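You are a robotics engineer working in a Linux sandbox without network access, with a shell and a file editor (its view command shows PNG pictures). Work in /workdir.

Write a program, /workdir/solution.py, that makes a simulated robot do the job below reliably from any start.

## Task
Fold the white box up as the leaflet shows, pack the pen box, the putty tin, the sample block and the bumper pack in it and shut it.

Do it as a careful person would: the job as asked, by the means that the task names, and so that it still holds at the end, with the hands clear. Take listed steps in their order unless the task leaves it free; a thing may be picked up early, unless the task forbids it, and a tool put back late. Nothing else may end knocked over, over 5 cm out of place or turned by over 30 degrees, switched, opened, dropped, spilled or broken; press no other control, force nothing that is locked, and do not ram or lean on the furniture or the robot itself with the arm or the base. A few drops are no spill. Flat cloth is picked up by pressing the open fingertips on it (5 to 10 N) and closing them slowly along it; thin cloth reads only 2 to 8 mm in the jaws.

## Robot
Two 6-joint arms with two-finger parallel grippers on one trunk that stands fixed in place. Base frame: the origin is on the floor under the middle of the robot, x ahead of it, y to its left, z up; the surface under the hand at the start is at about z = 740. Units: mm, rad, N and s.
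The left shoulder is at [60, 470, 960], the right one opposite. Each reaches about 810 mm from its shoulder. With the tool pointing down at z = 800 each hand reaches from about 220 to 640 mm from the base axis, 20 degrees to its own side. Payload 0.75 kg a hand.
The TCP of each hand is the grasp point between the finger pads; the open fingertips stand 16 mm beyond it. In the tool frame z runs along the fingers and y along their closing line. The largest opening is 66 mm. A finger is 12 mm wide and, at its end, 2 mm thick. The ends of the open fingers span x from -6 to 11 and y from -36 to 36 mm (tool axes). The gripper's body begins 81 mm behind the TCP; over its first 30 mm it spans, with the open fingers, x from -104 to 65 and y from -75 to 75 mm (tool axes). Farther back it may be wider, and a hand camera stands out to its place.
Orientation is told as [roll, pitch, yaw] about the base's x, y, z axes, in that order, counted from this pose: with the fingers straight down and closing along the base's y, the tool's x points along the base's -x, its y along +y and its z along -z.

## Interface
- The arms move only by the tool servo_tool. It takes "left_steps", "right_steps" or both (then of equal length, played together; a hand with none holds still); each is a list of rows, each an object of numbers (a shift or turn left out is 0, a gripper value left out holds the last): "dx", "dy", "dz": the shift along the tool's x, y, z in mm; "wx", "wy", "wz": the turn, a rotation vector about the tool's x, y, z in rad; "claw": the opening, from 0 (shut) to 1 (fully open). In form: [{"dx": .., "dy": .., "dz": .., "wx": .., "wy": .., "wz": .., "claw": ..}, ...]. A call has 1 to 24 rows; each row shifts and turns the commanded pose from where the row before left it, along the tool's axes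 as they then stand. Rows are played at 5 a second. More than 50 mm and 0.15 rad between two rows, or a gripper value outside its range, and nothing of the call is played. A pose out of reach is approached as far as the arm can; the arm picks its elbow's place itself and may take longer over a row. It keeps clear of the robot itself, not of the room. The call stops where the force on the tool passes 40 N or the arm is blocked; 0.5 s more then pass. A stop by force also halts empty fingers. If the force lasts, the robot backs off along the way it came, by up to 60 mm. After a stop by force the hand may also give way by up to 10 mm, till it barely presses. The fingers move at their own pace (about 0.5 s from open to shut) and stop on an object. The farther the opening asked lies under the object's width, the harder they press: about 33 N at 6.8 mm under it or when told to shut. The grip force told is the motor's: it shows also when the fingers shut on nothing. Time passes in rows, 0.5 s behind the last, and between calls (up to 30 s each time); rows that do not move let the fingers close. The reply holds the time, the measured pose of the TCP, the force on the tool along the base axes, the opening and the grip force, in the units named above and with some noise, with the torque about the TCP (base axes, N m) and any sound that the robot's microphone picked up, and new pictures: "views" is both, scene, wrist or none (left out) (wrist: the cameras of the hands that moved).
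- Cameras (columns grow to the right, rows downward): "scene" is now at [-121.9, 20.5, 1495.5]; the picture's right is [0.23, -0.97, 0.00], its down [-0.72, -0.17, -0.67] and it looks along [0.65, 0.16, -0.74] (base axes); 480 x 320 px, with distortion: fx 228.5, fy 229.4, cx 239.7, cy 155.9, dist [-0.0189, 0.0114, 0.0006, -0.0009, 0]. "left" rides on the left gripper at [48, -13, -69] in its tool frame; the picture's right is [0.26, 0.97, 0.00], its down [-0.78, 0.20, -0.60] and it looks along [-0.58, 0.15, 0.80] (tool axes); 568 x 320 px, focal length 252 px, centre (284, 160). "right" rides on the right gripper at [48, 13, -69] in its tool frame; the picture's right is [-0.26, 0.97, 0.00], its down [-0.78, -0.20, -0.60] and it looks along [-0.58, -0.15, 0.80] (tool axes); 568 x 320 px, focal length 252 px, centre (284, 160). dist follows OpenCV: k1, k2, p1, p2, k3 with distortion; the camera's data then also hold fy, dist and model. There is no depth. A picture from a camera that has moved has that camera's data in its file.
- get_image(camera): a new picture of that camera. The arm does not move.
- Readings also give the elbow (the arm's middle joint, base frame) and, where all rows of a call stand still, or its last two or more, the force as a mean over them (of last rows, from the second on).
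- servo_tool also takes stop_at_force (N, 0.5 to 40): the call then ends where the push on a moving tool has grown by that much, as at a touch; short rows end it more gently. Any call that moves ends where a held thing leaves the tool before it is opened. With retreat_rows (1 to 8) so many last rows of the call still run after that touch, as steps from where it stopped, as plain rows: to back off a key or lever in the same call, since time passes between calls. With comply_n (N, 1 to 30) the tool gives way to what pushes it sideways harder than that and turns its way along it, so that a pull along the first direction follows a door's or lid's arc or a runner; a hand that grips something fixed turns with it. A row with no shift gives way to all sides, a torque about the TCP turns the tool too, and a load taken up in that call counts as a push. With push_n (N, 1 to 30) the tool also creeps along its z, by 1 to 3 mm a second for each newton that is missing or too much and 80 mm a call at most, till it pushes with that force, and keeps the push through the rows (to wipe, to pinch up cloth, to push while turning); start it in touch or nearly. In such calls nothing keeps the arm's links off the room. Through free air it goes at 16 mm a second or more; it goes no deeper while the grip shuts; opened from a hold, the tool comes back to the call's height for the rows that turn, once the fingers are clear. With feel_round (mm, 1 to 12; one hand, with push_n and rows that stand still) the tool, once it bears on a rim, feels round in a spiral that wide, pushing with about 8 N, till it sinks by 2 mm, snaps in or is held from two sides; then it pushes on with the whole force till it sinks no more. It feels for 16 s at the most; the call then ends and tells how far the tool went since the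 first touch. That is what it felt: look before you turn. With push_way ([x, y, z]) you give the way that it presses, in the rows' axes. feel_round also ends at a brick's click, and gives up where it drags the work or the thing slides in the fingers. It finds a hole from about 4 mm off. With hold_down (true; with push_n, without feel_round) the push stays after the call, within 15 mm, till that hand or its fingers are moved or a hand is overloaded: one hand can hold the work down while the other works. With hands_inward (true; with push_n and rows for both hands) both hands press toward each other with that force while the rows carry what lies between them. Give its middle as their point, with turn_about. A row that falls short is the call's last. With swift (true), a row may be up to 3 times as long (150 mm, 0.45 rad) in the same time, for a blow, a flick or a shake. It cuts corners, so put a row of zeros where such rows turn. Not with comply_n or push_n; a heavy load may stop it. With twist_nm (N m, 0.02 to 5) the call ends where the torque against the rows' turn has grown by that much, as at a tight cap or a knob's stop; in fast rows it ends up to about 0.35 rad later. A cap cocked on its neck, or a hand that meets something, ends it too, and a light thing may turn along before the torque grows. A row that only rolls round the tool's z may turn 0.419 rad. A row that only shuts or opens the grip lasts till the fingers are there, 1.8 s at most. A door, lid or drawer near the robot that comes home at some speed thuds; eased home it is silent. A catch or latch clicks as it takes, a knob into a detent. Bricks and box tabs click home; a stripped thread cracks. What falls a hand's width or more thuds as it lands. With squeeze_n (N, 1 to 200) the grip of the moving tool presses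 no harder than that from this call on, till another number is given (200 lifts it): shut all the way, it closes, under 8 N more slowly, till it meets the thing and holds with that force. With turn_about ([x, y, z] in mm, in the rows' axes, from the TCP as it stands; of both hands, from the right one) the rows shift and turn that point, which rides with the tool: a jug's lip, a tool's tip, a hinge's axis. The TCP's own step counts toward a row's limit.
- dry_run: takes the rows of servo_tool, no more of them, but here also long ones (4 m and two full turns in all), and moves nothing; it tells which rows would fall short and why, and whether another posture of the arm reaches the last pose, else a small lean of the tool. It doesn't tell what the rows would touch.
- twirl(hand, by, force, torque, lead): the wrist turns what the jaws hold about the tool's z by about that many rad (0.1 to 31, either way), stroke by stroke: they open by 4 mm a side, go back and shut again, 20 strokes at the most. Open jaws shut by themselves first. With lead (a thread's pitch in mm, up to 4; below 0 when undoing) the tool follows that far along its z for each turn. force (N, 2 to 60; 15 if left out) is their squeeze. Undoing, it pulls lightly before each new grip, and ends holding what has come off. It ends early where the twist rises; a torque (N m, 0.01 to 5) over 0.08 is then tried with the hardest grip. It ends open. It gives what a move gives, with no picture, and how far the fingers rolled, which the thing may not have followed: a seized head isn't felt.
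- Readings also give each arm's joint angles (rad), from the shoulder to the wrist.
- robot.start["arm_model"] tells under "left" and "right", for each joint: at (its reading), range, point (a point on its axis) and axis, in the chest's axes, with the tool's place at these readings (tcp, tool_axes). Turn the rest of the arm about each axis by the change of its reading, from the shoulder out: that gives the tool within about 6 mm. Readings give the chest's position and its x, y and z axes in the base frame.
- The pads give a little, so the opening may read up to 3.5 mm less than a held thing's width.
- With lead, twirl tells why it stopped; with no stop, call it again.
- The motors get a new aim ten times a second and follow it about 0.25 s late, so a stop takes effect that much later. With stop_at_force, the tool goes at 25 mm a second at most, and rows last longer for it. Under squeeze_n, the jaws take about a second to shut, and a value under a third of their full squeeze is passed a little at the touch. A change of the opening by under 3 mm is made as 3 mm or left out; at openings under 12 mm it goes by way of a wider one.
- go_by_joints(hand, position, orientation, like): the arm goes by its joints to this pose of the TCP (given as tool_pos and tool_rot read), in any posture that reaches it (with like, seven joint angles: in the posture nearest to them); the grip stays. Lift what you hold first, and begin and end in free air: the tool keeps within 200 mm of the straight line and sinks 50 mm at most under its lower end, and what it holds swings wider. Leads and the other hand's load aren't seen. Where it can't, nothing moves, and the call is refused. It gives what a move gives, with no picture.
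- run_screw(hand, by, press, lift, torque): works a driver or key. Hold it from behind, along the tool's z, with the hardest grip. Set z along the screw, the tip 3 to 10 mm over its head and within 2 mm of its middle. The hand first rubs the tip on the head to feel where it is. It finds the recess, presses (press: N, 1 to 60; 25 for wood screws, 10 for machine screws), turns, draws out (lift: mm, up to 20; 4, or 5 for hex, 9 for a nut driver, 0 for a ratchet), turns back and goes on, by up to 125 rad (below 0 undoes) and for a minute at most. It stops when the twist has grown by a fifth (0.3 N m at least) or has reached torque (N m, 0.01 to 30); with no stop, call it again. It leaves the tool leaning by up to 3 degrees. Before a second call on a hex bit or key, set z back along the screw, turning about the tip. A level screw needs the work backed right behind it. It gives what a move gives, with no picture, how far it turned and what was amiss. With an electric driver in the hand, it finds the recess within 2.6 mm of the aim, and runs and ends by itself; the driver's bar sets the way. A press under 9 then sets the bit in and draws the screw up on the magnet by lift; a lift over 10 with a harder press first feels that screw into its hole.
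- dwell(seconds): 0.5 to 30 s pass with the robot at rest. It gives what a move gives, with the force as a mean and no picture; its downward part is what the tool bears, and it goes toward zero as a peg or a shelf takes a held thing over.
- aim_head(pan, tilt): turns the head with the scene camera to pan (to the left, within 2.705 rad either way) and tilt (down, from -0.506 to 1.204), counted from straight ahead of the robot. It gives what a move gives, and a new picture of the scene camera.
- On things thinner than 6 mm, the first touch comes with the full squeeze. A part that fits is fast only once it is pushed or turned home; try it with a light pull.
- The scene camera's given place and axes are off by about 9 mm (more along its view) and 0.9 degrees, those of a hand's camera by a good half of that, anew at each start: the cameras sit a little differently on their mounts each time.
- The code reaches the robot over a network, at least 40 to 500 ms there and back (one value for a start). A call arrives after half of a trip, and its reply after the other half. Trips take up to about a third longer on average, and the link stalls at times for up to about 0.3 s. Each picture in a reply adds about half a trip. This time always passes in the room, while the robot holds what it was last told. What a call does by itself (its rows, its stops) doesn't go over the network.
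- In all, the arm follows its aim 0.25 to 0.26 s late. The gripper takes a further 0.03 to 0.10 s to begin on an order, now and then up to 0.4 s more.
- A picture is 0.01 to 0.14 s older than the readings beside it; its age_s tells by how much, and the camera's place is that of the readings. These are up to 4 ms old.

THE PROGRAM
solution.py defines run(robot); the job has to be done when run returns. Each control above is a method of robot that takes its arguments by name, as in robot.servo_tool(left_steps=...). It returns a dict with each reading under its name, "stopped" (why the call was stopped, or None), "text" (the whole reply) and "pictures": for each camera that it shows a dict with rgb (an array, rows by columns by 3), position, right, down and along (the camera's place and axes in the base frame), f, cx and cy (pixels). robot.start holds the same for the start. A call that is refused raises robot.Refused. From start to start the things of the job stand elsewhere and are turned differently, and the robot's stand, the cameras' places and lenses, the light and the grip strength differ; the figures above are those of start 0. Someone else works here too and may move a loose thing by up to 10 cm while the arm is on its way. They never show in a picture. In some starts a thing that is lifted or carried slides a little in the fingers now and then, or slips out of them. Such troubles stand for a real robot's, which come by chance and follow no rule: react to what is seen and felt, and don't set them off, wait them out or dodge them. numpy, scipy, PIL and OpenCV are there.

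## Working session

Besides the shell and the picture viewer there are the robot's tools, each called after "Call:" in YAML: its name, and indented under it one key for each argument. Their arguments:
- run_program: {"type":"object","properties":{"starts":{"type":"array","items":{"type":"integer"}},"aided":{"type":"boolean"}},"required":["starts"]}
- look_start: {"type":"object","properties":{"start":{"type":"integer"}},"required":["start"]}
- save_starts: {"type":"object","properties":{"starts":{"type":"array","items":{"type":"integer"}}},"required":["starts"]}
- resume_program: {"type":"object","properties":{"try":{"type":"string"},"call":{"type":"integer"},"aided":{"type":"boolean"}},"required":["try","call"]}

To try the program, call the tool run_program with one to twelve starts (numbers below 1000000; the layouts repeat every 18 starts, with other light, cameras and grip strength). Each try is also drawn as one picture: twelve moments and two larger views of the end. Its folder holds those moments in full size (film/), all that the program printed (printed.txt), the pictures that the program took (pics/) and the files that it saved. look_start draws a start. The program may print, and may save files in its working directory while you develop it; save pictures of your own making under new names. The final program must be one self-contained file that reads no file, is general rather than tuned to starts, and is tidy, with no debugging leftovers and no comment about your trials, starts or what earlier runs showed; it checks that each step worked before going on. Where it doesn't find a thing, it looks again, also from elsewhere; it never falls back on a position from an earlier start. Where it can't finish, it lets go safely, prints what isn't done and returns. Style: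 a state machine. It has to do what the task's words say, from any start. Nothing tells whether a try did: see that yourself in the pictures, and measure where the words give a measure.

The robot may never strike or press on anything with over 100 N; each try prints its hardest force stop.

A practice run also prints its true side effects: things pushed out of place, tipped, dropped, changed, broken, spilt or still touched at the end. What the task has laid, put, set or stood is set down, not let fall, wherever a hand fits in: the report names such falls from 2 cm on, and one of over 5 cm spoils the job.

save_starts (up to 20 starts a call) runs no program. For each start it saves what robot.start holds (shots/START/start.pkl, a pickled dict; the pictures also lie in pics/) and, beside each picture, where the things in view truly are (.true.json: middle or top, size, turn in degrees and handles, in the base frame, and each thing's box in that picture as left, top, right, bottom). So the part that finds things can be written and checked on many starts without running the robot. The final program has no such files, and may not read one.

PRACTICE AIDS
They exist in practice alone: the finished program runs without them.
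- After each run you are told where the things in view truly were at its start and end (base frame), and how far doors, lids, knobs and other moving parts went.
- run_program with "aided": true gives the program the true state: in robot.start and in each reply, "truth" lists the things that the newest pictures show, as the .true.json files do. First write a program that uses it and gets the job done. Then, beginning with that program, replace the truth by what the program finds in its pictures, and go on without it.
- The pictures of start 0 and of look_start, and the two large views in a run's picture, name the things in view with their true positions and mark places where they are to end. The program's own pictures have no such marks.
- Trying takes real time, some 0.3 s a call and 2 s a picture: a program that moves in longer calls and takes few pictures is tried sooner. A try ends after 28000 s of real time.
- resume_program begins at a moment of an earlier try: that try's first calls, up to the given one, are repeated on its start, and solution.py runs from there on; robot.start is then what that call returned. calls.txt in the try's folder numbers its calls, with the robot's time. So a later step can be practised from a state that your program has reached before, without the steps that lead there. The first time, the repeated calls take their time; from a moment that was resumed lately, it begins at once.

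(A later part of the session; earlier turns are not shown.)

View /workdir/runs/112_start59/film.png

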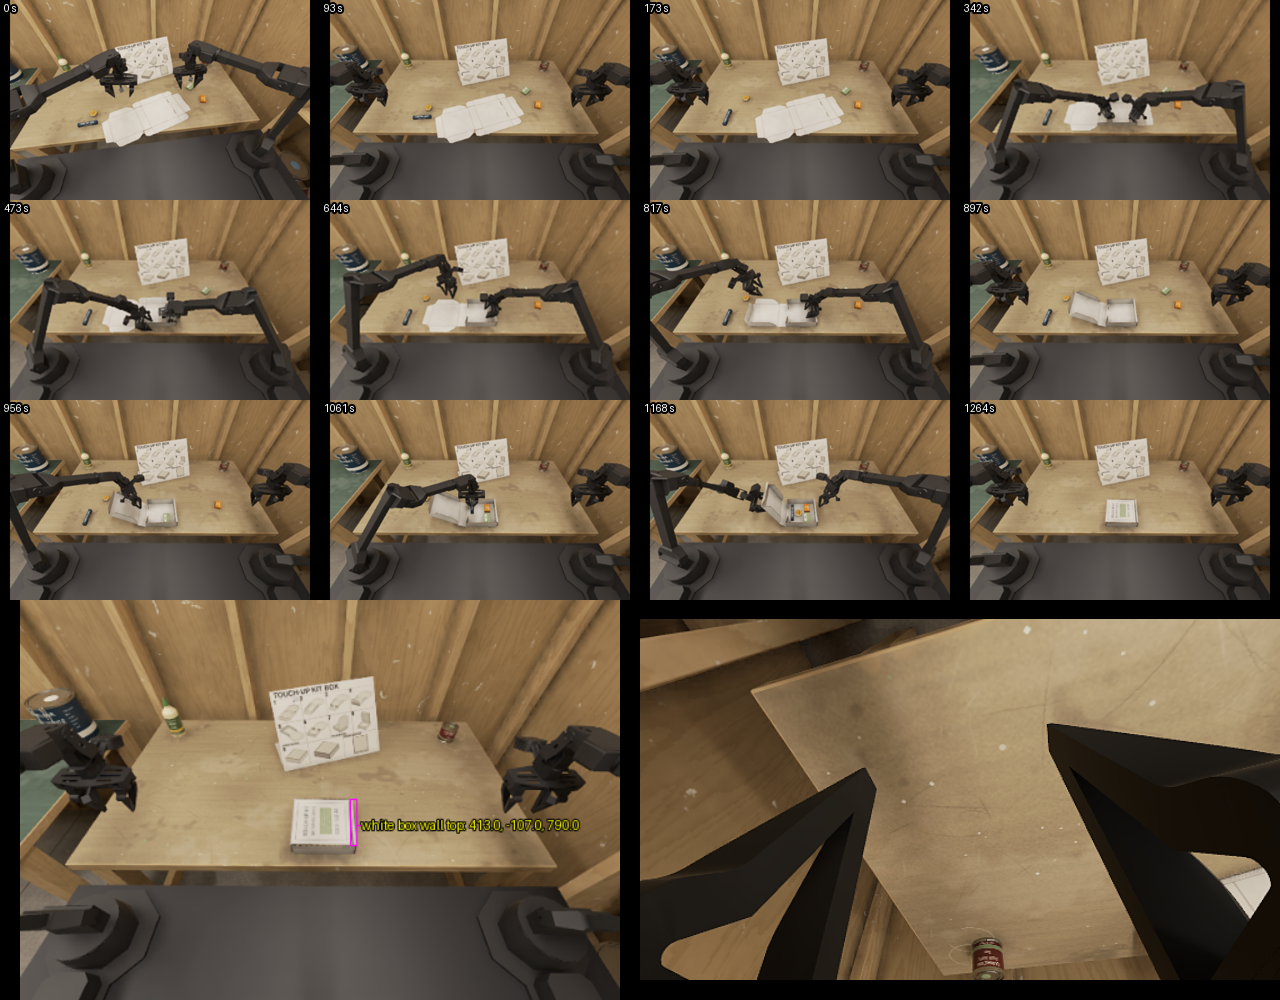

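```bash
cd /workdir; cat src/10_geometry.py src/20_rig.py
```

```text
"""Fold the white box, pack the four things in it and shut it."""
import collections
import contextlib
import dataclasses
import functools
import itertools

import cv2
import numpy as np
from scipy.spatial.transform import Rotation

# ---------------------------------------------------------------- geometry

TABLE = 740.0
UP = np.array([0.0, 0.0, 1.0])
SLACK = np.zeros(3)
DOWNWARD = np.diag([-1.0, 1.0, -1.0])
rad, deg, norm = np.radians, np.degrees, np.linalg.norm


class Trouble(Exception):
    """A step could not be done."""


class Stopped(Trouble):
    """The robot ended a move early."""


class Slipped(Stopped):
    """What was in the jaws has left them."""


def require(condition, complaint):
    if not condition:
        raise Trouble(complaint)


def vec(*values):
    return np.array(values, float)


def unit(v):
    v = np.asarray(v, float)
    return v / (norm(v, axis=-1, keepdims=True) + 1e-12)


def wrap(angle):
    return (angle + np.pi) % (2 * np.pi) - np.pi


def rot_y(angle):
    c, s = np.cos(angle), np.sin(angle)
    return np.array([[c, 0, s], [0, 1, 0], [-s, 0, c]])


def rot_z(angle):
    c, s = np.cos(angle), np.sin(angle)
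    return np.array([[c, -s, 0], [s, c, 0], [0, 0, 1]])


def turn(w):
    """The rotation matrix of a rotation vector."""
    angle = np.sqrt(w[0] ** 2 + w[1] ** 2 + w[2] ** 2) + 1e-12
    k = np.array([[0, -w[2], w[1]], [w[2], 0, -w[0]], [-w[1], w[0], 0]]) / angle
    return np.eye(3) + np.sin(angle) * k + (1 - np.cos(angle)) * k @ k


def rotvec(matrix):
    return Rotation.from_matrix(matrix).as_rotvec()


def frame(z, y):
    """Axes with this z, and a y as near to the given one as it can be."""
    z = unit(z)
    y = unit(y - z * np.dot(y, z))
    return np.column_stack([np.cross(y, z), y, z])


class Pose:
    """A rigid motion: calling it moves points, @ chains two."""

    def __init__(self, p=(0, 0, 0), R=np.eye(3)):
        self.p, self.R = np.asarray(p, float), R

    def __call__(self, points):
        return np.asarray(points, float) @ self.R.T + self.p

    def __matmul__(self, other):
        return Pose(self.R @ other.p + self.p, self.R @ other.R)

    def back(self, points):
        return (np.asarray(points, float) - self.p) @ self.R

    def inverse(self):
        return Pose(-self.p @ self.R, self.R.T)

    def shifted(self, by):
        return Pose(self.p + by, self.R)

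    def toward(self, other, part):
        return Pose(self.p + part * (other.p - self.p), self.R @ turn(part * rotvec(self.R.T @ other.R)))


def about(pivot, w):
    """The turn by the rotation vector w about a point."""
    R = turn(w)
    return Pose(pivot - R @ pivot, R)


# ---------------------------------------------------------------- the arms' build

SIDE = {"left": 1.0, "right": -1.0}
SHOULDER = {hand: vec(60, 470 * side, 960) for hand, side in SIDE.items()}
UPPER_ARM, FOREARM, HAND = vec(59.5, 0, 300), 300.05, 199.75
JOINT_LOW = vec(-3.0, -1.78, 0.33, -3.0, -1.79, -2.97)
JOINT_HIGH = vec(3.0, 1.20, 3.05, 3.0, 2.15, 2.97)
JAW = 66.0


def links(hand, q):
    """The elbow, the wrist and the tool's pose at these joint angles."""
    s = -SIDE[hand]
    R = rot_z(s * q[0]) @ rot_y(q[1])
    elbow = SHOULDER[hand] + R @ UPPER_ARM
    R = R @ rot_y(q[2])
    wrist = elbow + R[:, 2] * FOREARM
    R = R @ rot_z(s * q[3]) @ rot_y(q[4]) @ rot_z(s * q[5])
    return elbow, wrist, Pose(wrist + R[:, 2] * HAND, R)


def forward(hand, q):
    return links(hand, q)[2]


def postures(hand, pose):
    """The joint angles, wrist bent down and wrist bent up, that give a pose; none if it is too far."""
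    s = -SIDE[hand]
    wrist = pose.p - pose.R[:, 2] * HAND - SHOULDER[hand]
    upper, kink = norm(UPPER_ARM), np.arctan2(UPPER_ARM[0], UPPER_ARM[2])
    cosine = (wrist @ wrist - upper ** 2 - FOREARM ** 2) / (2 * upper * FOREARM)
    if abs(cosine) > 1:
        return []
    bend, waist = np.arccos(cosine), np.arctan2(wrist[1], wrist[0])
    lean = (np.arctan2(np.hypot(wrist[0], wrist[1]), wrist[2]) - kink
            - np.arctan2(FOREARM * np.sin(bend), upper + FOREARM * cosine))
    M = (rot_z(waist) @ rot_y(lean + bend + kink)).T @ pose.R
    return [vec(s * waist, lean, bend + kink, s * np.arctan2(k * M[1, 2], k * M[0, 2]),
                k * np.arccos(np.clip(M[2, 2], -1, 1)), s * np.arctan2(k * M[2, 1], -k * M[2, 0])) for k in (1, -1)]


def posture(hand, pose):
    return (postures(hand, pose) or [None])[0]


def nearest_posture(hand, pose, near):
    found = postures(hand, pose)
    return min(found, key=lambda q: abs(wrap(q - near)).sum()) if found else None


def in_range(q):
    return q is not None and bool((q > JOINT_LOW).all() and (q < JOINT_HIGH).all())


def gravity_load(q):
    """The torque of the arm's weight on each joint, in N m."""
    slope = q[1] + q[2]
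    elbow = 3.44 * np.sin(slope) + 0.68 * (np.sin(slope) * np.cos(q[4]) + np.cos(slope) * np.sin(q[4]) * np.cos(q[3]))
    return vec(0, 6.1 * np.sin(q[1] + 0.166) + elbow, elbow, -0.68 * np.sin(slope) * np.sin(q[4]) * np.sin(q[3]),
               0.68 * (np.cos(slope) * np.sin(q[4]) + np.sin(slope) * np.cos(q[4]) * np.cos(q[3])), 0)


def levers(hand, q):
    """For each joint, how far the fingertips go as it turns, in metres a radian."""
    tips = np.array([forward(hand, q + step)(fingertip()) for step in np.eye(7, 6) * 1e-4])
    return (tips[:6] - tips[6]) * 10


def fingertip(opening=0.0, side=0.0):
    """The middle of a finger's end in the tool's frame."""
    return vec(3.8, side * opening / 2, 15.9)


def low_corner(R, opening=0.0, side=0.0, normal=UP):
    """The corner of a finger's end that first meets a face with this normal when the tool has these axes."""
    x, y, _ = normal @ R
    across = np.clip(side - 2 * np.clip(10 * y, -1, 1), side - 1, side + 1) if side else -np.clip(20 * y, -2, 2)
    return fingertip(opening, side) + vec(-5 * np.clip(10 * x, -1, 1), 1.3 * across, 0)


@dataclasses.dataclass
class Key:
    """A moment of a stroke: the tool's pose, the jaws' opening, the fingertips' push and the box as it is then.

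    What is None stays as it was."""
    pose: Pose
    opening: float = None
    push: np.ndarray = None
    box: object = None

    def but(self, **changes):
        return dataclasses.replace(self, **changes)

    def shifted(self, by):
        return self.but(pose=self.pose.shifted(by))

    def drawn(self, by):
        """Drawn back along the fingers."""
        return self.shifted(-by * self.pose.R[:, 2])


def tip_at(point, R, tip=fingertip(), opening=None, **more):
    """The key that puts a point of the hand at a place. Mirrored axes give the mirrored stroke."""
    return Key(Pose(point - R @ tip, R * (1, np.sign(np.linalg.det(R)), 1)), opening, **more)


def leaning(hand, point, out, sideways=0.0, roll=0.0, swing=0.0):
    """Tool axes at a point, from angles in degrees: fingers down, leaning away from the shoulder and sideways."""
    away, s = point - SHOULDER[hand], SIDE[hand]
    return (rot_z(np.arctan2(away[1], away[0]) - s * rad(swing)) @ turn(rad(vec(s * sideways, -out, 0)))
            @ DOWNWARD @ rot_z(s * rad(roll)))


# ---------------------------------------------------------------- moving the arms

JOINT_PLAY = vec(4.6, 4.7, 7.8, 2.7, 1.8, 5.2) / 1000
PLAY_BY_LOAD = vec(0, 1.16, 0, 0, 0, 0) / 1000
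JOINT_DROOP = vec(0, 2.9, 2.86, 13, 10, 0) / 1000
JOINT_STIFFNESS = vec(72, 275, 215, 72, 100, 22)


def rows_for(change):
    """How many rows a change of push needs: the arms are soft, so the command has far to go."""
    return int(norm(change * (1, 1, 0.4)) / 4) + 1


class Arm:
    """One arm: where it is wanted, what it was told, and how its readings differ from the truth."""

    def __init__(self, rig, name):
        self.rig, self.name = rig, name
        self.errors = np.zeros(14)    # six joint offsets, two sags, the camera's shift and turn on its mount
        self.jaws = self.opening()    # the opening that was asked
        self.load = None
        self.forget(self.read_pose())

    def forget(self, told):
        """Begin anew from where the arm stands."""
        self.told = told
        self.q = self.drive = self.joints()
        self.lead = np.zeros(6)       # which way each joint last went
        self.push = SLACK             # the force that the fingertips are to press with
        self.holding = None           # the spot of the box that they hold down

    def read_pose(self):
        reply = self.rig.reply
        R = Rotation.from_euler("xyz", reply[self.name + "_tool_rot"]).as_matrix() @ DOWNWARD
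        return Pose(reply[self.name + "_tool_pos"], R)

    def read_joints(self):
        return np.delete(self.rig.reply[self.name + "_joint angles"], 2)

    def opening(self):
        return self.rig.reply[self.name + "_opening"]

    def force(self):
        return np.array(self.rig.reply[self.name + "_ft_force"])

    def offsets(self, q, errors=None):
        errors = self.errors if errors is None else errors
        return errors[:6] + vec(0, errors[6] / 10, errors[7] / 4, 0, 0, 0) * gravity_load(q)

    def joints(self):
        q = self.read_joints()
        return q + self.offsets(q)

    def pose(self):
        """Where the tool is."""
        return forward(self.name, self.joints())

    def aim(self):
        """Where the tool is wanted."""
        return forward(self.name, self.q)

    def key(self, **changes):
        return Key(self.aim(), **changes)

    def lag(self):
        """How far the fingertips are short of where they are wanted."""
        return self.aim()(fingertip()) - self.pose()(fingertip())

    def stiffness(self):
        """The force at the fingertips for each millimetre that they are held back."""
        lever = levers(self.name, self.q)
        return np.linalg.inv(1000 * lever.T @ (lever / JOINT_STIFFNESS[:, None]))

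    def rows_to(self, q):
        """The row or two that take the arm to these true joint angles, with friction and droop made up for."""
        load = gravity_load(q)
        drive = q + levers(self.name, q) @ self.push / JOINT_STIFFNESS if self.push.any() else q
        free = vec(1, 0, 0, 1, 1, 1) if self.push[2] < -15 else 1    # bearing down hard, a change would overload
        self.lead = np.clip(self.lead + free * (drive - self.drive) / 0.001, -1, 1)
        self.q, self.drive = q, drive
        goal = forward(self.name, drive - self.offsets(q) - JOINT_DROOP * load
                       + (JOINT_PLAY + PLAY_BY_LOAD * abs(load)) * self.lead)
        count = int(max(norm(goal.p - self.told.p) / 48, norm(rotvec(self.told.R.T @ goal.R)) / 0.145)) + 1
        rows = []
        for left in range(count, 0, -1):
            step = self.told.inverse() @ self.told.toward(goal, 1 / left)
            shift, w = step.p.round(1), rotvec(step.R).round(3)
            self.told = self.told @ Pose(shift, turn(w))
            rows.append(dict(zip(("dx", "dy", "dz", "wx", "wy", "wz"), map(float, [*shift, *w]))))
        return rows

    def line_to(self, pose, step, q):
        """Joint angles along a straight line from a posture to a pose."""
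        here, path = forward(self.name, q), []
        count = int(max(norm(pose.p - here.p), 250 * norm(rotvec(here.R.T @ pose.R))) / step) + 1
        for i in range(1, count + 1):
            before, q = q, nearest_posture(self.name, here.toward(pose, i / count), q)
            if not in_range(q) or abs(q - before).max() > 0.7:
                raise Trouble(f"the {self.name} hand can't reach")
            path.append(q)
        return path

    def swing(self, goal, start=None):
        """Joint angles on the direct way to a posture."""
        start = self.q if start is None else start
        marks = [forward(self.name, q) for q in np.linspace(start, goal, 9)]
        longest = max(max(norm(a.p - b.p) / 32, norm(rotvec(a.R.T @ b.R)) / 0.11) for a, b in zip(marks, marks[1:]))
        return list(np.linspace(start, goal, int(max(8 * longest, abs(goal - start).max() / 0.2)) + 2)[1:])


class Rig:
    """The robot with its two arms and its newest readings."""

    def __init__(self, robot):
        self.robot, self.reply, self.clicks = robot, robot.start, 0
        self.arms = {name: Arm(self, name) for name in SIDE}

    def call(self, control, **arguments):
        reply = getattr(self.robot, control)(**arguments)
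        if "time" in reply:
            self.reply = reply
        self.clicks += sum(line.count("click") for line in reply["text"].splitlines() if "heard" in line)
        return reply

    def anchor(self, arm, pose):
        """Go to an absolute pose in free air, so that the commanded pose is known exactly."""
        self.call("go_by_joints", hand=arm.name, position=pose.p.tolist(),
                  orientation=Rotation.from_matrix(pose.R @ DOWNWARD).as_euler("xyz").tolist(),
                  like=list(self.reply[arm.name + "_joint angles"]))
        arm.forget(pose)

    def play(self, arm, track, **how):
        """Play rows, each with its joint angles, its push and its opening."""
        track = collections.deque(track)
        while track:
            rows = []
            while track and len(rows) < 22:
                q, arm.push, opening = track.popleft()
                rows += arm.rows_to(q)
                if opening is not None and opening != arm.jaws:
                    arm.jaws, rows[-1]["claw"] = opening, float(np.clip(opening / JAW, 0, 1))
            stopped = self.call("servo_tool", **{arm.name + "_steps": rows}, **how)["stopped"]
            if stopped:
                arm.forget(arm.read_pose())
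                arm.jaws = arm.opening()
                raise (Slipped if "left the tool" in stopped else Stopped)(stopped)

    def follow(self, arm, *keys, step=8.0, **how):
        """Move through keys in one go; the push and the opening change evenly from each to the next."""
        track = [(arm.q, arm.push, arm.jaws)]
        for key in keys:
            q, push, opening = track[-1]
            more_push = SLACK if key.push is None else key.push - push
            more_opening = 0.0 if key.opening is None else key.opening - opening
            leg = arm.line_to(key.pose, step, q)
            leg += [leg[-1]] * (rows_for(more_push) - len(leg))
            stages = max(1, abs(more_opening) // 4)    # the jaws can't make smaller steps
            for i, q in enumerate(leg, 1):
                part = i / len(leg)
                track.append((q, push + part * more_push, opening + more_opening * np.ceil(part * stages) / stages))
        self.play(arm, track[1:], **how)

    def work(self, arm, *keys, most):
        """Go from key to key against a load, pushing the harder the more the last step fell short."""
        for key in keys:
            push = arm.push + 0.6 * arm.stiffness() @ arm.lag()
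            self.follow(arm, key.but(push=push * min(1, most / (norm(push) + 1e-9))), step=12)

    def press(self, arm, force):
        """Bear down with a force, as the arm feels it."""
        for _ in range(3):
            change = np.clip(arm.force()[2] - force, -6, 10) * UP
            if norm(change) < 2.5:
                return
            self.follow(arm, arm.key(push=arm.push + change))

    def grip(self, arm, opening, squeeze=200):
        """Move only the jaws."""
        self.play(arm, [(arm.q, arm.push, opening)] * 4, squeeze_n=squeeze)

    def wait(self, seconds):
        self.call("dwell", seconds=seconds)
```

```bash
cd /workdir; cat src/60_job.py src/65_folds.py
```

```text
# ---------------------------------------------------------------- the workplace

class Job:
    """The robot, what it knows of the table, and the moves that all steps share."""

    def __init__(self, robot):
        self.rig = Rig(robot)
        self.arms = list(self.rig.arms.values())
        self.head_errors = np.zeros(6)
        self.box = self.leaflet = self.station = None
        self.things = {}         # the things whose places are known
        self.mistaken = set()    # those that were not where the scene camera seemed to show them
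        self.packed = set()

    def hands(self):
        """The arm at the box's front and the arm at its lid."""
        return self.arms[::-self.box.side]

    def other(self, arm):
        return self.arms[arm is self.arms[0]]

    def obstacles(self, arm, opening=JAW):
        return Obstacles(arm, opening, self.other(arm), self.box, self.leaflet, list(self.things.values()))

    def view(self, arm=None):
        name = arm.name if arm else "scene"
        return View(self.rig.call("get_image", camera=name)["pictures"][name], arm, self.head_errors, self.arms)

    def travel(self, arm, q, opening=JAW):
        """Go to a posture through free air."""
        require(in_range(q), f"the {arm.name} hand can't reach")
        self.release(arm)
        for _ in range(3):
            self.rig.play(arm, [(via, SLACK, opening) for via in self.obstacles(arm, opening).route(q) + [q]])
            if norm(arm.lag()) < 7 and norm(rotvec(arm.pose().R.T @ arm.aim().R)) < rad(2):
                return
            self.rig.anchor(arm, arm.read_pose())
        raise Trouble(f"the {arm.name} hand doesn't get to where it is sent")

    def rest(self, arm):
        if norm(arm.aim().p - REST[arm.name].p) > 1:
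            self.travel(arm, posture(arm.name, REST[arm.name]))

    def best(self, arm, stroke, *choices):
        _, option = self.obstacles(arm).easiest(stroke, choices)
        require(option, f"the {arm.name} hand has no room")
        return option

    def plan(self, arm, stroke, *choices):
        return list(stroke(*self.best(arm, stroke, *choices)))

    def approach(self, arm, key, way=25 * UP):
        self.travel(arm, posture(arm.name, key.pose.shifted(way)), key.opening)
        self.rig.follow(arm, key.but(push=SLACK))

    def leave(self, arm, by=45 * UP):
        arm.holding = None
        self.rig.follow(arm, arm.key(push=SLACK), arm.key().shifted(by), step=12)

    def release(self, arm):
        if arm.holding:
            self.leave(arm, 75 * UP)

    def face(self, arm, at):
        """Bring a hand's camera over a point of the box."""
        self.release(arm)
        self.travel(arm, viewpoint(arm, self.box.pose()(at), self.obstacles(arm), 270))

    def look(self, *creases, arm=None, at=(0, 0, 20), shapes=({},)):
        """Measure where the box is and how far these creases are folded. An arm that is given goes to look."""
        if arm:
            self.face(arm, at)
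        views = [self.view(each) for each in [None] + self.arms]
        fits = [track(views, self.box.folded(shape), creases) for shape in shapes]
        elsewhere = max(score for score, _ in fits) < 80 and find_box(views[0], self.box)
        if elsewhere:
            fits.append(track(views, elsewhere, creases))
        score, box = max(fits, key=lambda fit: fit[0] + cover(views[0], fit[1]) / 20)
        require(score > 10, "the box is not where it was")
        self.move_box(box.place)
        self.box = box
        return box.angles

    def move_box(self, place):
        """Note a new place of the box and of what is in it. Returns the motion."""
        move, self.box = self.box.moved(place).pose() @ self.box.pose().inverse(), self.box.moved(place)
        self.things.update({name: Thing(name, move @ self.things[name].pose) for name in self.packed})
        return move

    def find_blank(self):
        view = self.view()
        blank = find_blank(view)
        require(blank, "the flat box is not to be seen")
        self.box = track([view], blank, ())[1]

    def floor(self, spot):
        return TABLE + 3 * bool((abs(self.box.pose().back(spot)[:2]) < 92).all())

    def clearance(self, points, name):
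        """How far points are, at the least, from the box's standing panels and from the things but this one."""
        standing = {panel: placing for panel, placing in self.box.frames().items() if placing.R[2, 2] < 0.99}
        others = [thing.distance(points) for thing in self.things.values() if thing.name != name]
        return np.min([card_distance(standing, points)] + others)

    def nearer(self, spot):
        return min(self.arms, key=lambda arm: norm(spot - SHOULDER[arm.name]))

    def peer(self, arm, spot, distance, avoid=()):
        self.rest(self.other(arm))
        self.travel(arm, viewpoint(arm, spot, self.obstacles(arm), distance, avoid))
        return self.view(arm)

    def find_things(self, *names):
        """Find things with the scene camera; what it doesn't show, the hands look for."""
        def views():
            yield self.view()
            for spot in [self.box.pose().p] + [vec(x, y, TABLE) for y in (450, 250, -250, -450) for x in (330, 540)]:
                yield self.peer(self.nearer(spot), spot, 330)

        for view in views():
            found = {name: find_thing(view, name) for name in names if view.arm or name not in self.mistaken}
            self.things.update({name: thing for name, thing in found.items() if thing})
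            names = [name for name in names if not found.get(name)]
            if not names:
                return
        raise Trouble(f"the {names[0]} is not to be seen")

    def look_at(self, arm, name):
        """See a thing from close by, from one place after another."""
        last, tried = lying(name, *self.things[name].place(), self.floor(self.things[name].pose.p)), []
        for distance in (220, 280, 250, 330):
            thing = find_thing(self.peer(arm, last.pose.p, distance, tried), name, last, 150)
            tried.append(arm.q)
            if thing:
                self.things[name] = thing
                return thing
        del self.things[name]
        self.mistaken.add(name)
        raise Trouble(f"the {name} is not where it was seen")


REST = {hand: Pose((300, 480 * side, 1000), DOWNWARD) for hand, side in SIDE.items()}


# ---------------------------------------------------------------- strokes on the card

LEANS = (20, -20, 28, -28, 10, -10, 36, -36, 43, -43)
UPRIGHT_FIRST = (0, 10, -10) + LEANS[:4] + LEANS[6:]
FLIPS = (1, -1)
OUTER, BOTH, INNER = 1, 0, -1
WALL, SPAN, GRIP = 49.5, 183.0, 18.0    # a wall's height, the base's width, how deep the jaws take a panel
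SIDES = ("near side", "far side")
FRONT_EARS = ("near front ear", "far front ear")
BACK_EARS = ("near back ear", "far back ear")
WINGS = ("near wing", "far wing")
FRONT, LID = ("front", "rim", "inner"), ("back", "lid")
SHAPES = {FRONT: ((15, 63, 0), (60, 65, 10), (70, 70, 55), (89, 80, 99)),
          LID: ((2, 2), (28, 14), (48, 25), (65, 45), (88, 55), (89, 90))}


def shapes_of(creases):
    """The ways that the rows of panels which begin with these creases may stand."""
    return [{}] + [dict(zip(row, shape)) for row in SHAPES if row[0] in creases for shape in SHAPES[row]]


class Across:
    """Keys with the jaws across a crease. The tool leans along the crease; flip tells which finger is the outer."""

    def __init__(self, crease, along, lean, flip):
        self.crease, self.along, self.flip = crease, along, flip
        self.upright = frame(vec(0, np.sin(rad(lean)), -np.cos(rad(lean))), vec(-flip, 0, 0))

    def key(self, finger, spot, tilt, opening=JAW, standing=False, **more):
        """A fingertip at a spot of the crease's cross-section, with the hand tilted outward."""
        R = self.crease.R @ rot_y(-rad(tilt)) @ self.upright
        side = finger * self.flip
        tip = low_corner(R, opening, side) if standing else fingertip(opening, side)
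        return tip_at(self.crease((spot[0], self.along, spot[1])), R, tip, opening, **more)


def section(*panels, off=0.0):
    """In a crease's cross-section, the end of a row of panels, each given by its bend and its width."""
    angle, spot = 0.0, np.zeros(2)
    for bend, width in panels:
        angle += rad(bend)
        spot = spot + width * vec(-np.cos(angle), np.sin(angle))
    return spot + off * vec(np.sin(angle), np.cos(angle))


def under(edge, tilt, depth):
    """Where the outer fingertip is when an edge lies so far up its pad, or as far up as the table allows."""
    way = vec(np.sin(rad(tilt + 5)), -np.cos(rad(tilt + 5)))
    return edge + way * np.clip((edge[1] - 1.5) / -way[1], 0, depth)


def hold(job, arm, spot, swings=(20, 35, 0, -20), leans=(38, 30, 20, 45, 10)):
    """Press the base to the table with both fingertips."""
    if arm.holding != spot:
        point = job.box.pose()((*spot, 1.5))

        def stroke(swing, lean):
            R = leaning(arm.name, point, lean, swing=swing)
            return [tip_at(point + height * UP, R, low_corner(R), JAW) for height in (0, 60)]

        job.approach(arm, job.plan(arm, stroke, swings, leans)[0], 60 * UP)
        job.rig.follow(arm, arm.key(push=-20 * UP))
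        arm.holding = spot
    job.rig.press(arm, 27)


def drag(job, arm, points, shift, force, opening):
    """Bear down on one of these points with the fingertips and slide what lies under them."""
    def stroke(point, lean, roll):
        R = leaning(arm.name, point, lean, roll=roll)
        return [tip_at(point + by, R, low_corner(R), opening) for by in (SLACK, shift, 25 * UP)]

    start, end, _ = job.plan(arm, stroke, points, (10, 20, 30, 40, 48, 54), (0,) if opening else (0, 90, -90))
    job.approach(arm, start)
    job.rig.follow(arm, start.but(push=-0.85 * force * UP))
    job.rig.follow(arm, start.but(push=force * (0.43 * unit(shift) - UP)), end, step=6)
    job.rig.follow(arm, Key(arm.pose(), push=SLACK))
    job.leave(arm)


def grip_wall(job, arm, name, along, leans, depth=17):
    """Take a standing wall between the jaws from above. Returns the key of the grip."""
    angle = job.box.angles[name]

    def stroke(lean, flip):
        key = Across(job.box.crease(name), along, lean, flip).key(BOTH, section((angle, WALL - depth)), 90 - angle, 30)
        return [key, key.drawn(45)]

    key, above = job.plan(arm, stroke, leans, FLIPS)
    job.approach(arm, key, above.pose.p - key.pose.p)
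    pinch(job, arm, name)
    return key


def pinch(job, arm, name):
    job.rig.grip(arm, 0.0)
    require(1.0 < arm.opening() < 9.0, f"the {name} is not in the jaws")


def prying(across, width, box):
    """The keys that press a fingertip into a flat panel's edge, lift it by friction, and let it go again."""
    def key(angle, gap=0, force=(0, 0, 0)):
        return across.key(OUTER, section((angle, width + gap), off=-1.2), 8, standing=True, box=box,
                          push=across.crease.R @ rot_y(rad(angle)) @ force)

    return [key(0, 8), *(key(angle, force=(7, 0, 0.7)) for angle in (0, 2, 6, 12, 18, 24, 30, 36)), key(24, 20)]


def pry(job, arm, keys):
    """Bend a crease so far that its panel stays a little off the table. It has to be quick, since the tip creeps."""
    rig, inward = job.rig, unit(keys[1].push * (1, 1, 0))
    job.approach(arm, keys[0].shifted(UP), 18 * UP)
    rig.follow(arm, keys[0].but(push=-6 * UP))
    drift = arm.pose().p - keys[0].pose.p
    edge = keys[1].shifted(drift - inward * (drift @ inward))
    for down in (6, 3, 0):
        rig.follow(arm, edge.but(push=9 * inward - down * UP), edge.but(push=7 * inward - 8 * UP))
        if arm.lag() @ inward < 4:
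            break
    rig.follow(arm, *(key.shifted(arm.pose().p - keys[1].pose.p) for key in keys[1:]), step=30)


def scoop(job, arm, beside, beneath):
    """Feel for the table beside a raised edge, then slide the fingertip under the edge just clear of the table."""
    job.rig.follow(arm, beside.but(push=-8 * UP))
    sunk = arm.lag()[2]
    clear = (3 - sunk if sunk < 3.5 else 3) * UP    # beyond the table's edge there is nothing to feel
    job.rig.follow(arm, beside.shifted(clear).but(push=SLACK), beneath.shifted(clear))


def hook_side(job, arm, name):
    """Hook a finger behind a side that stands a little off the table, and fold it well over."""
    crease, s = job.box.crease(name), np.sign(PANELS[name][1][0])

    def stroke(tilt, lean, flip):
        across, keys = Across(crease, 35 * s, lean * s, flip), []
        for angle in np.linspace(job.box.angles[name], 124, 10):
            tip = under(section((angle, WALL), off=-1.5), min(tilt, 85 - angle), 17)
            push = crease.R @ rot_y(rad(angle)) @ (3 * max(np.cos(rad(angle)), 0), 0, 3.5)
            keys.append(across.key(OUTER, tip, np.clip(105 - angle, -14, tilt), standing=True, push=push))
        return [keys[0].shifted(-14 * crease.R[:, 0])] + keys

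    keys = job.plan(arm, stroke, (15, 8, 0), (-28, -36, -43), FLIPS)
    job.approach(arm, keys[0])
    job.rig.follow(arm, *keys[1:])
    job.rig.work(arm, keys[-1], most=5)
    job.rig.wait(7)
    away = keys[-6].shifted(crease.R @ (-8, 0, 35))
    job.rig.follow(arm, *(key.but(push=SLACK) for key in (keys[-3], keys[-6], away)), step=12)
    job.box.angles[name] = 68


def fold_ear(job, arm, name, peak):
    """Sweep an ear round its crease with the shut fingers."""
    pivot, now = PANELS[name][1], job.box.angles[name]
    way = np.sign(peak - now)
    spot = vec(np.sign(pivot[0]) * 120, np.sign(pivot[1]) * 130, -9 * way)
    frames = [job.box.folded({name: angle}).frames()[name] for angle in np.linspace(now - 22 * way, peak, 12)]
    rise = 45 * np.sign(pivot[0]) * frames[0].R[:, 0]

    def stroke(slant):
        R = leaning(arm.name, frames[0](spot), *slant)
        return [tip_at(placing(spot), R, opening=0.0, push=way * placing.R[:, 2]) for placing in frames]

    slants = sorted(itertools.product((-10, 0, 10, 20, 30), (0, -15, 15)),
                    key=lambda slant: stroke(slant)[0].pose.R[:, 2] @ rise)
    keys = job.plan(arm, stroke, slants)
    job.approach(arm, keys[0], rise)
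    job.rig.follow(arm, *keys[1:], step=14)
    job.rig.wait(5)
    job.rig.follow(arm, *(key.but(push=SLACK) for key in [*keys[-3:-8:-2], keys[-7].shifted(rise)]), step=16)


def twist(job, arm, name, peak):
    """Take a wing or the flap between the jaws while the lid stands off the table, and turn it round its crease."""
    crease, s = job.box.crease(name), np.sign(PANELS[name][1][0])

    def stroke(flip, slant):
        keys = []
        for angle in np.linspace(job.box.angles[name], peak, 8):
            across = rad(np.interp(angle, (0, 90), (slant, 25)) if s else 90 - slant)
            panel = crease @ Pose(R=rot_y(rad(angle)))
            R = panel.R @ frame(vec(np.sin(across), (s or 1) * np.cos(across), 0), flip * UP)
            keys.append(tip_at(panel((-27 if s else -23, -s * 53, 0)), R, opening=0.0))
        return keys

    keys = job.plan(arm, stroke, FLIPS, (25, 15, 8) if s else UPRIGHT_FIRST)
    job.approach(arm, keys[0].but(opening=40), -45 * keys[0].pose.R[:, 2])
    pinch(job, arm, name)
    job.rig.follow(arm, *keys[1:], step=18)
    job.rig.wait(2)
    job.rig.follow(arm, *keys[-2:-5:-1], step=18)
    job.rig.grip(arm, 14)
    job.rig.follow(arm, arm.key().drawn(45), step=25)
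    job.box.angles[name] = 0.55 * peak


def press_over(job, arm, name, peak):
    """Stand one finger on the lid, with the lid on the table, and draw a wing down toward it with the other."""
    s, angles = np.sign(PANELS[name][1][0]), job.box.angles
    wide = -40 * np.cos(rad(angles[name])) - 12
    spans = [(vec(wide, 4), vec(wide + JAW, 4), down) for down in (0, 0.33, 0.66)] + [(vec(-21, 0), vec(45, 0), 1)]
    spans += [(section((angle, 28), off=-1.5) - (0, 1.5), vec(45, 0), 1) for angle in np.linspace(70, peak, 8)]

    def stroke(lean, flip):
        keys = []
        for outer, inner, down in spans:
            box = job.box.folded({crease: angles[crease] * (1 - down) for crease in ("back", "lid")})
            tilt = -deg(np.arctan2(outer[1] - inner[1], inner[0] - outer[0]))
            key = Across(box.crease(name), -25 * s, lean * s, flip).key(
                INNER, inner + (2, 1.5), tilt, min(norm(outer - inner), JAW), standing=True, box=box)
            keys.append(key.but(opening=key.opening - 2) if tilt else key)
        return keys

    keys = job.plan(arm, stroke, (25, 35, 42), FLIPS)
    job.approach(arm, keys[0], -55 * keys[0].pose.R[:, 2])
    job.rig.follow(arm, *keys[1:4], keys[3].but(push=-18 * UP), step=12)
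    for key in keys[4:]:
        job.rig.follow(arm, key.but(push=7 * job.box.crease(name).R[:, 0] - 18 * UP), step=12)
    job.rig.wait(5)
    job.rig.follow(arm, keys[-2].but(push=-10 * UP), *keys[-3:5:-1], keys[5].but(push=SLACK), step=20)
    job.leave(arm, 75 * UP)
    job.box.angles.update({name: 88, "back": 2, "lid": 2})


def sweep_lid(job, arm, back, lid):
    """Get a tilted finger under the lid's end and raise it till back wall and lid stand at these angles."""
    crease, start = job.box.crease("back"), job.box.angles
    end = "flap" if start["flap"] < 20 else "lid"

    def stroke(lean, flip):
        keys = []
        for part in np.linspace(0, 1, 9) ** 1.3:
            box = job.box.folded({name: start[name] + part * (angle - start[name])
                                  for name, angle in (("back", back), ("lid", lid))})
            edge = crease.back(box.frames()[end]((0, PANELS[end][3][:, 1].max() + 1, -1.5)))[::2]
            tilt = np.interp(box.angles["back"] + box.angles["lid"], (30, 100), (43, 6))
            tip = under(edge, tilt, 18) if part else (edge[0] + 8, max(edge[1] - 18, -1.2))
            keys.append(Across(crease, 0, lean, flip).key(OUTER, tip, tilt, standing=not part, box=box))
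        return [keys[0].shifted((-30 if end == "flap" else -52) * crease.R[:, 0])] + keys

    keys = job.plan(arm, stroke, UPRIGHT_FIRST, FLIPS)
    job.approach(arm, keys[0])
    scoop(job, arm, *keys[:2])
    job.rig.follow(arm, keys[2], step=12)
    job.rig.work(arm, *keys[3:], most=2.5)
    job.rig.wait(6)
    away = keys[5].shifted(-30 * crease.R[:, 0])
    job.rig.follow(arm, keys[8].but(push=SLACK), *keys[7:4:-1], away, away.shifted(70 * UP), step=16)
    job.box.angles.update(back=0.4 * back, lid=0.4 * lid)


def fetch_box(job):
    """If the box has left its station, slide it back by its near side."""
    off = job.station - job.box.place
    if job.box.angles["near side"] > 50 and (norm(off[:2]) > 30 or abs(off[2]) > rad(8)):
        arm, other = job.hands()
        job.rest(other)
        key = grip_wall(job, arm, "near side", 0, UPRIGHT_FIRST)
        job.rig.follow(arm, Key(job.move_box(job.station) @ key.pose).shifted(2 * UP))
        job.rig.grip(arm, 24)
        job.rig.follow(arm, arm.key().drawn(50), step=25)
        job.look(arm=arm)
```

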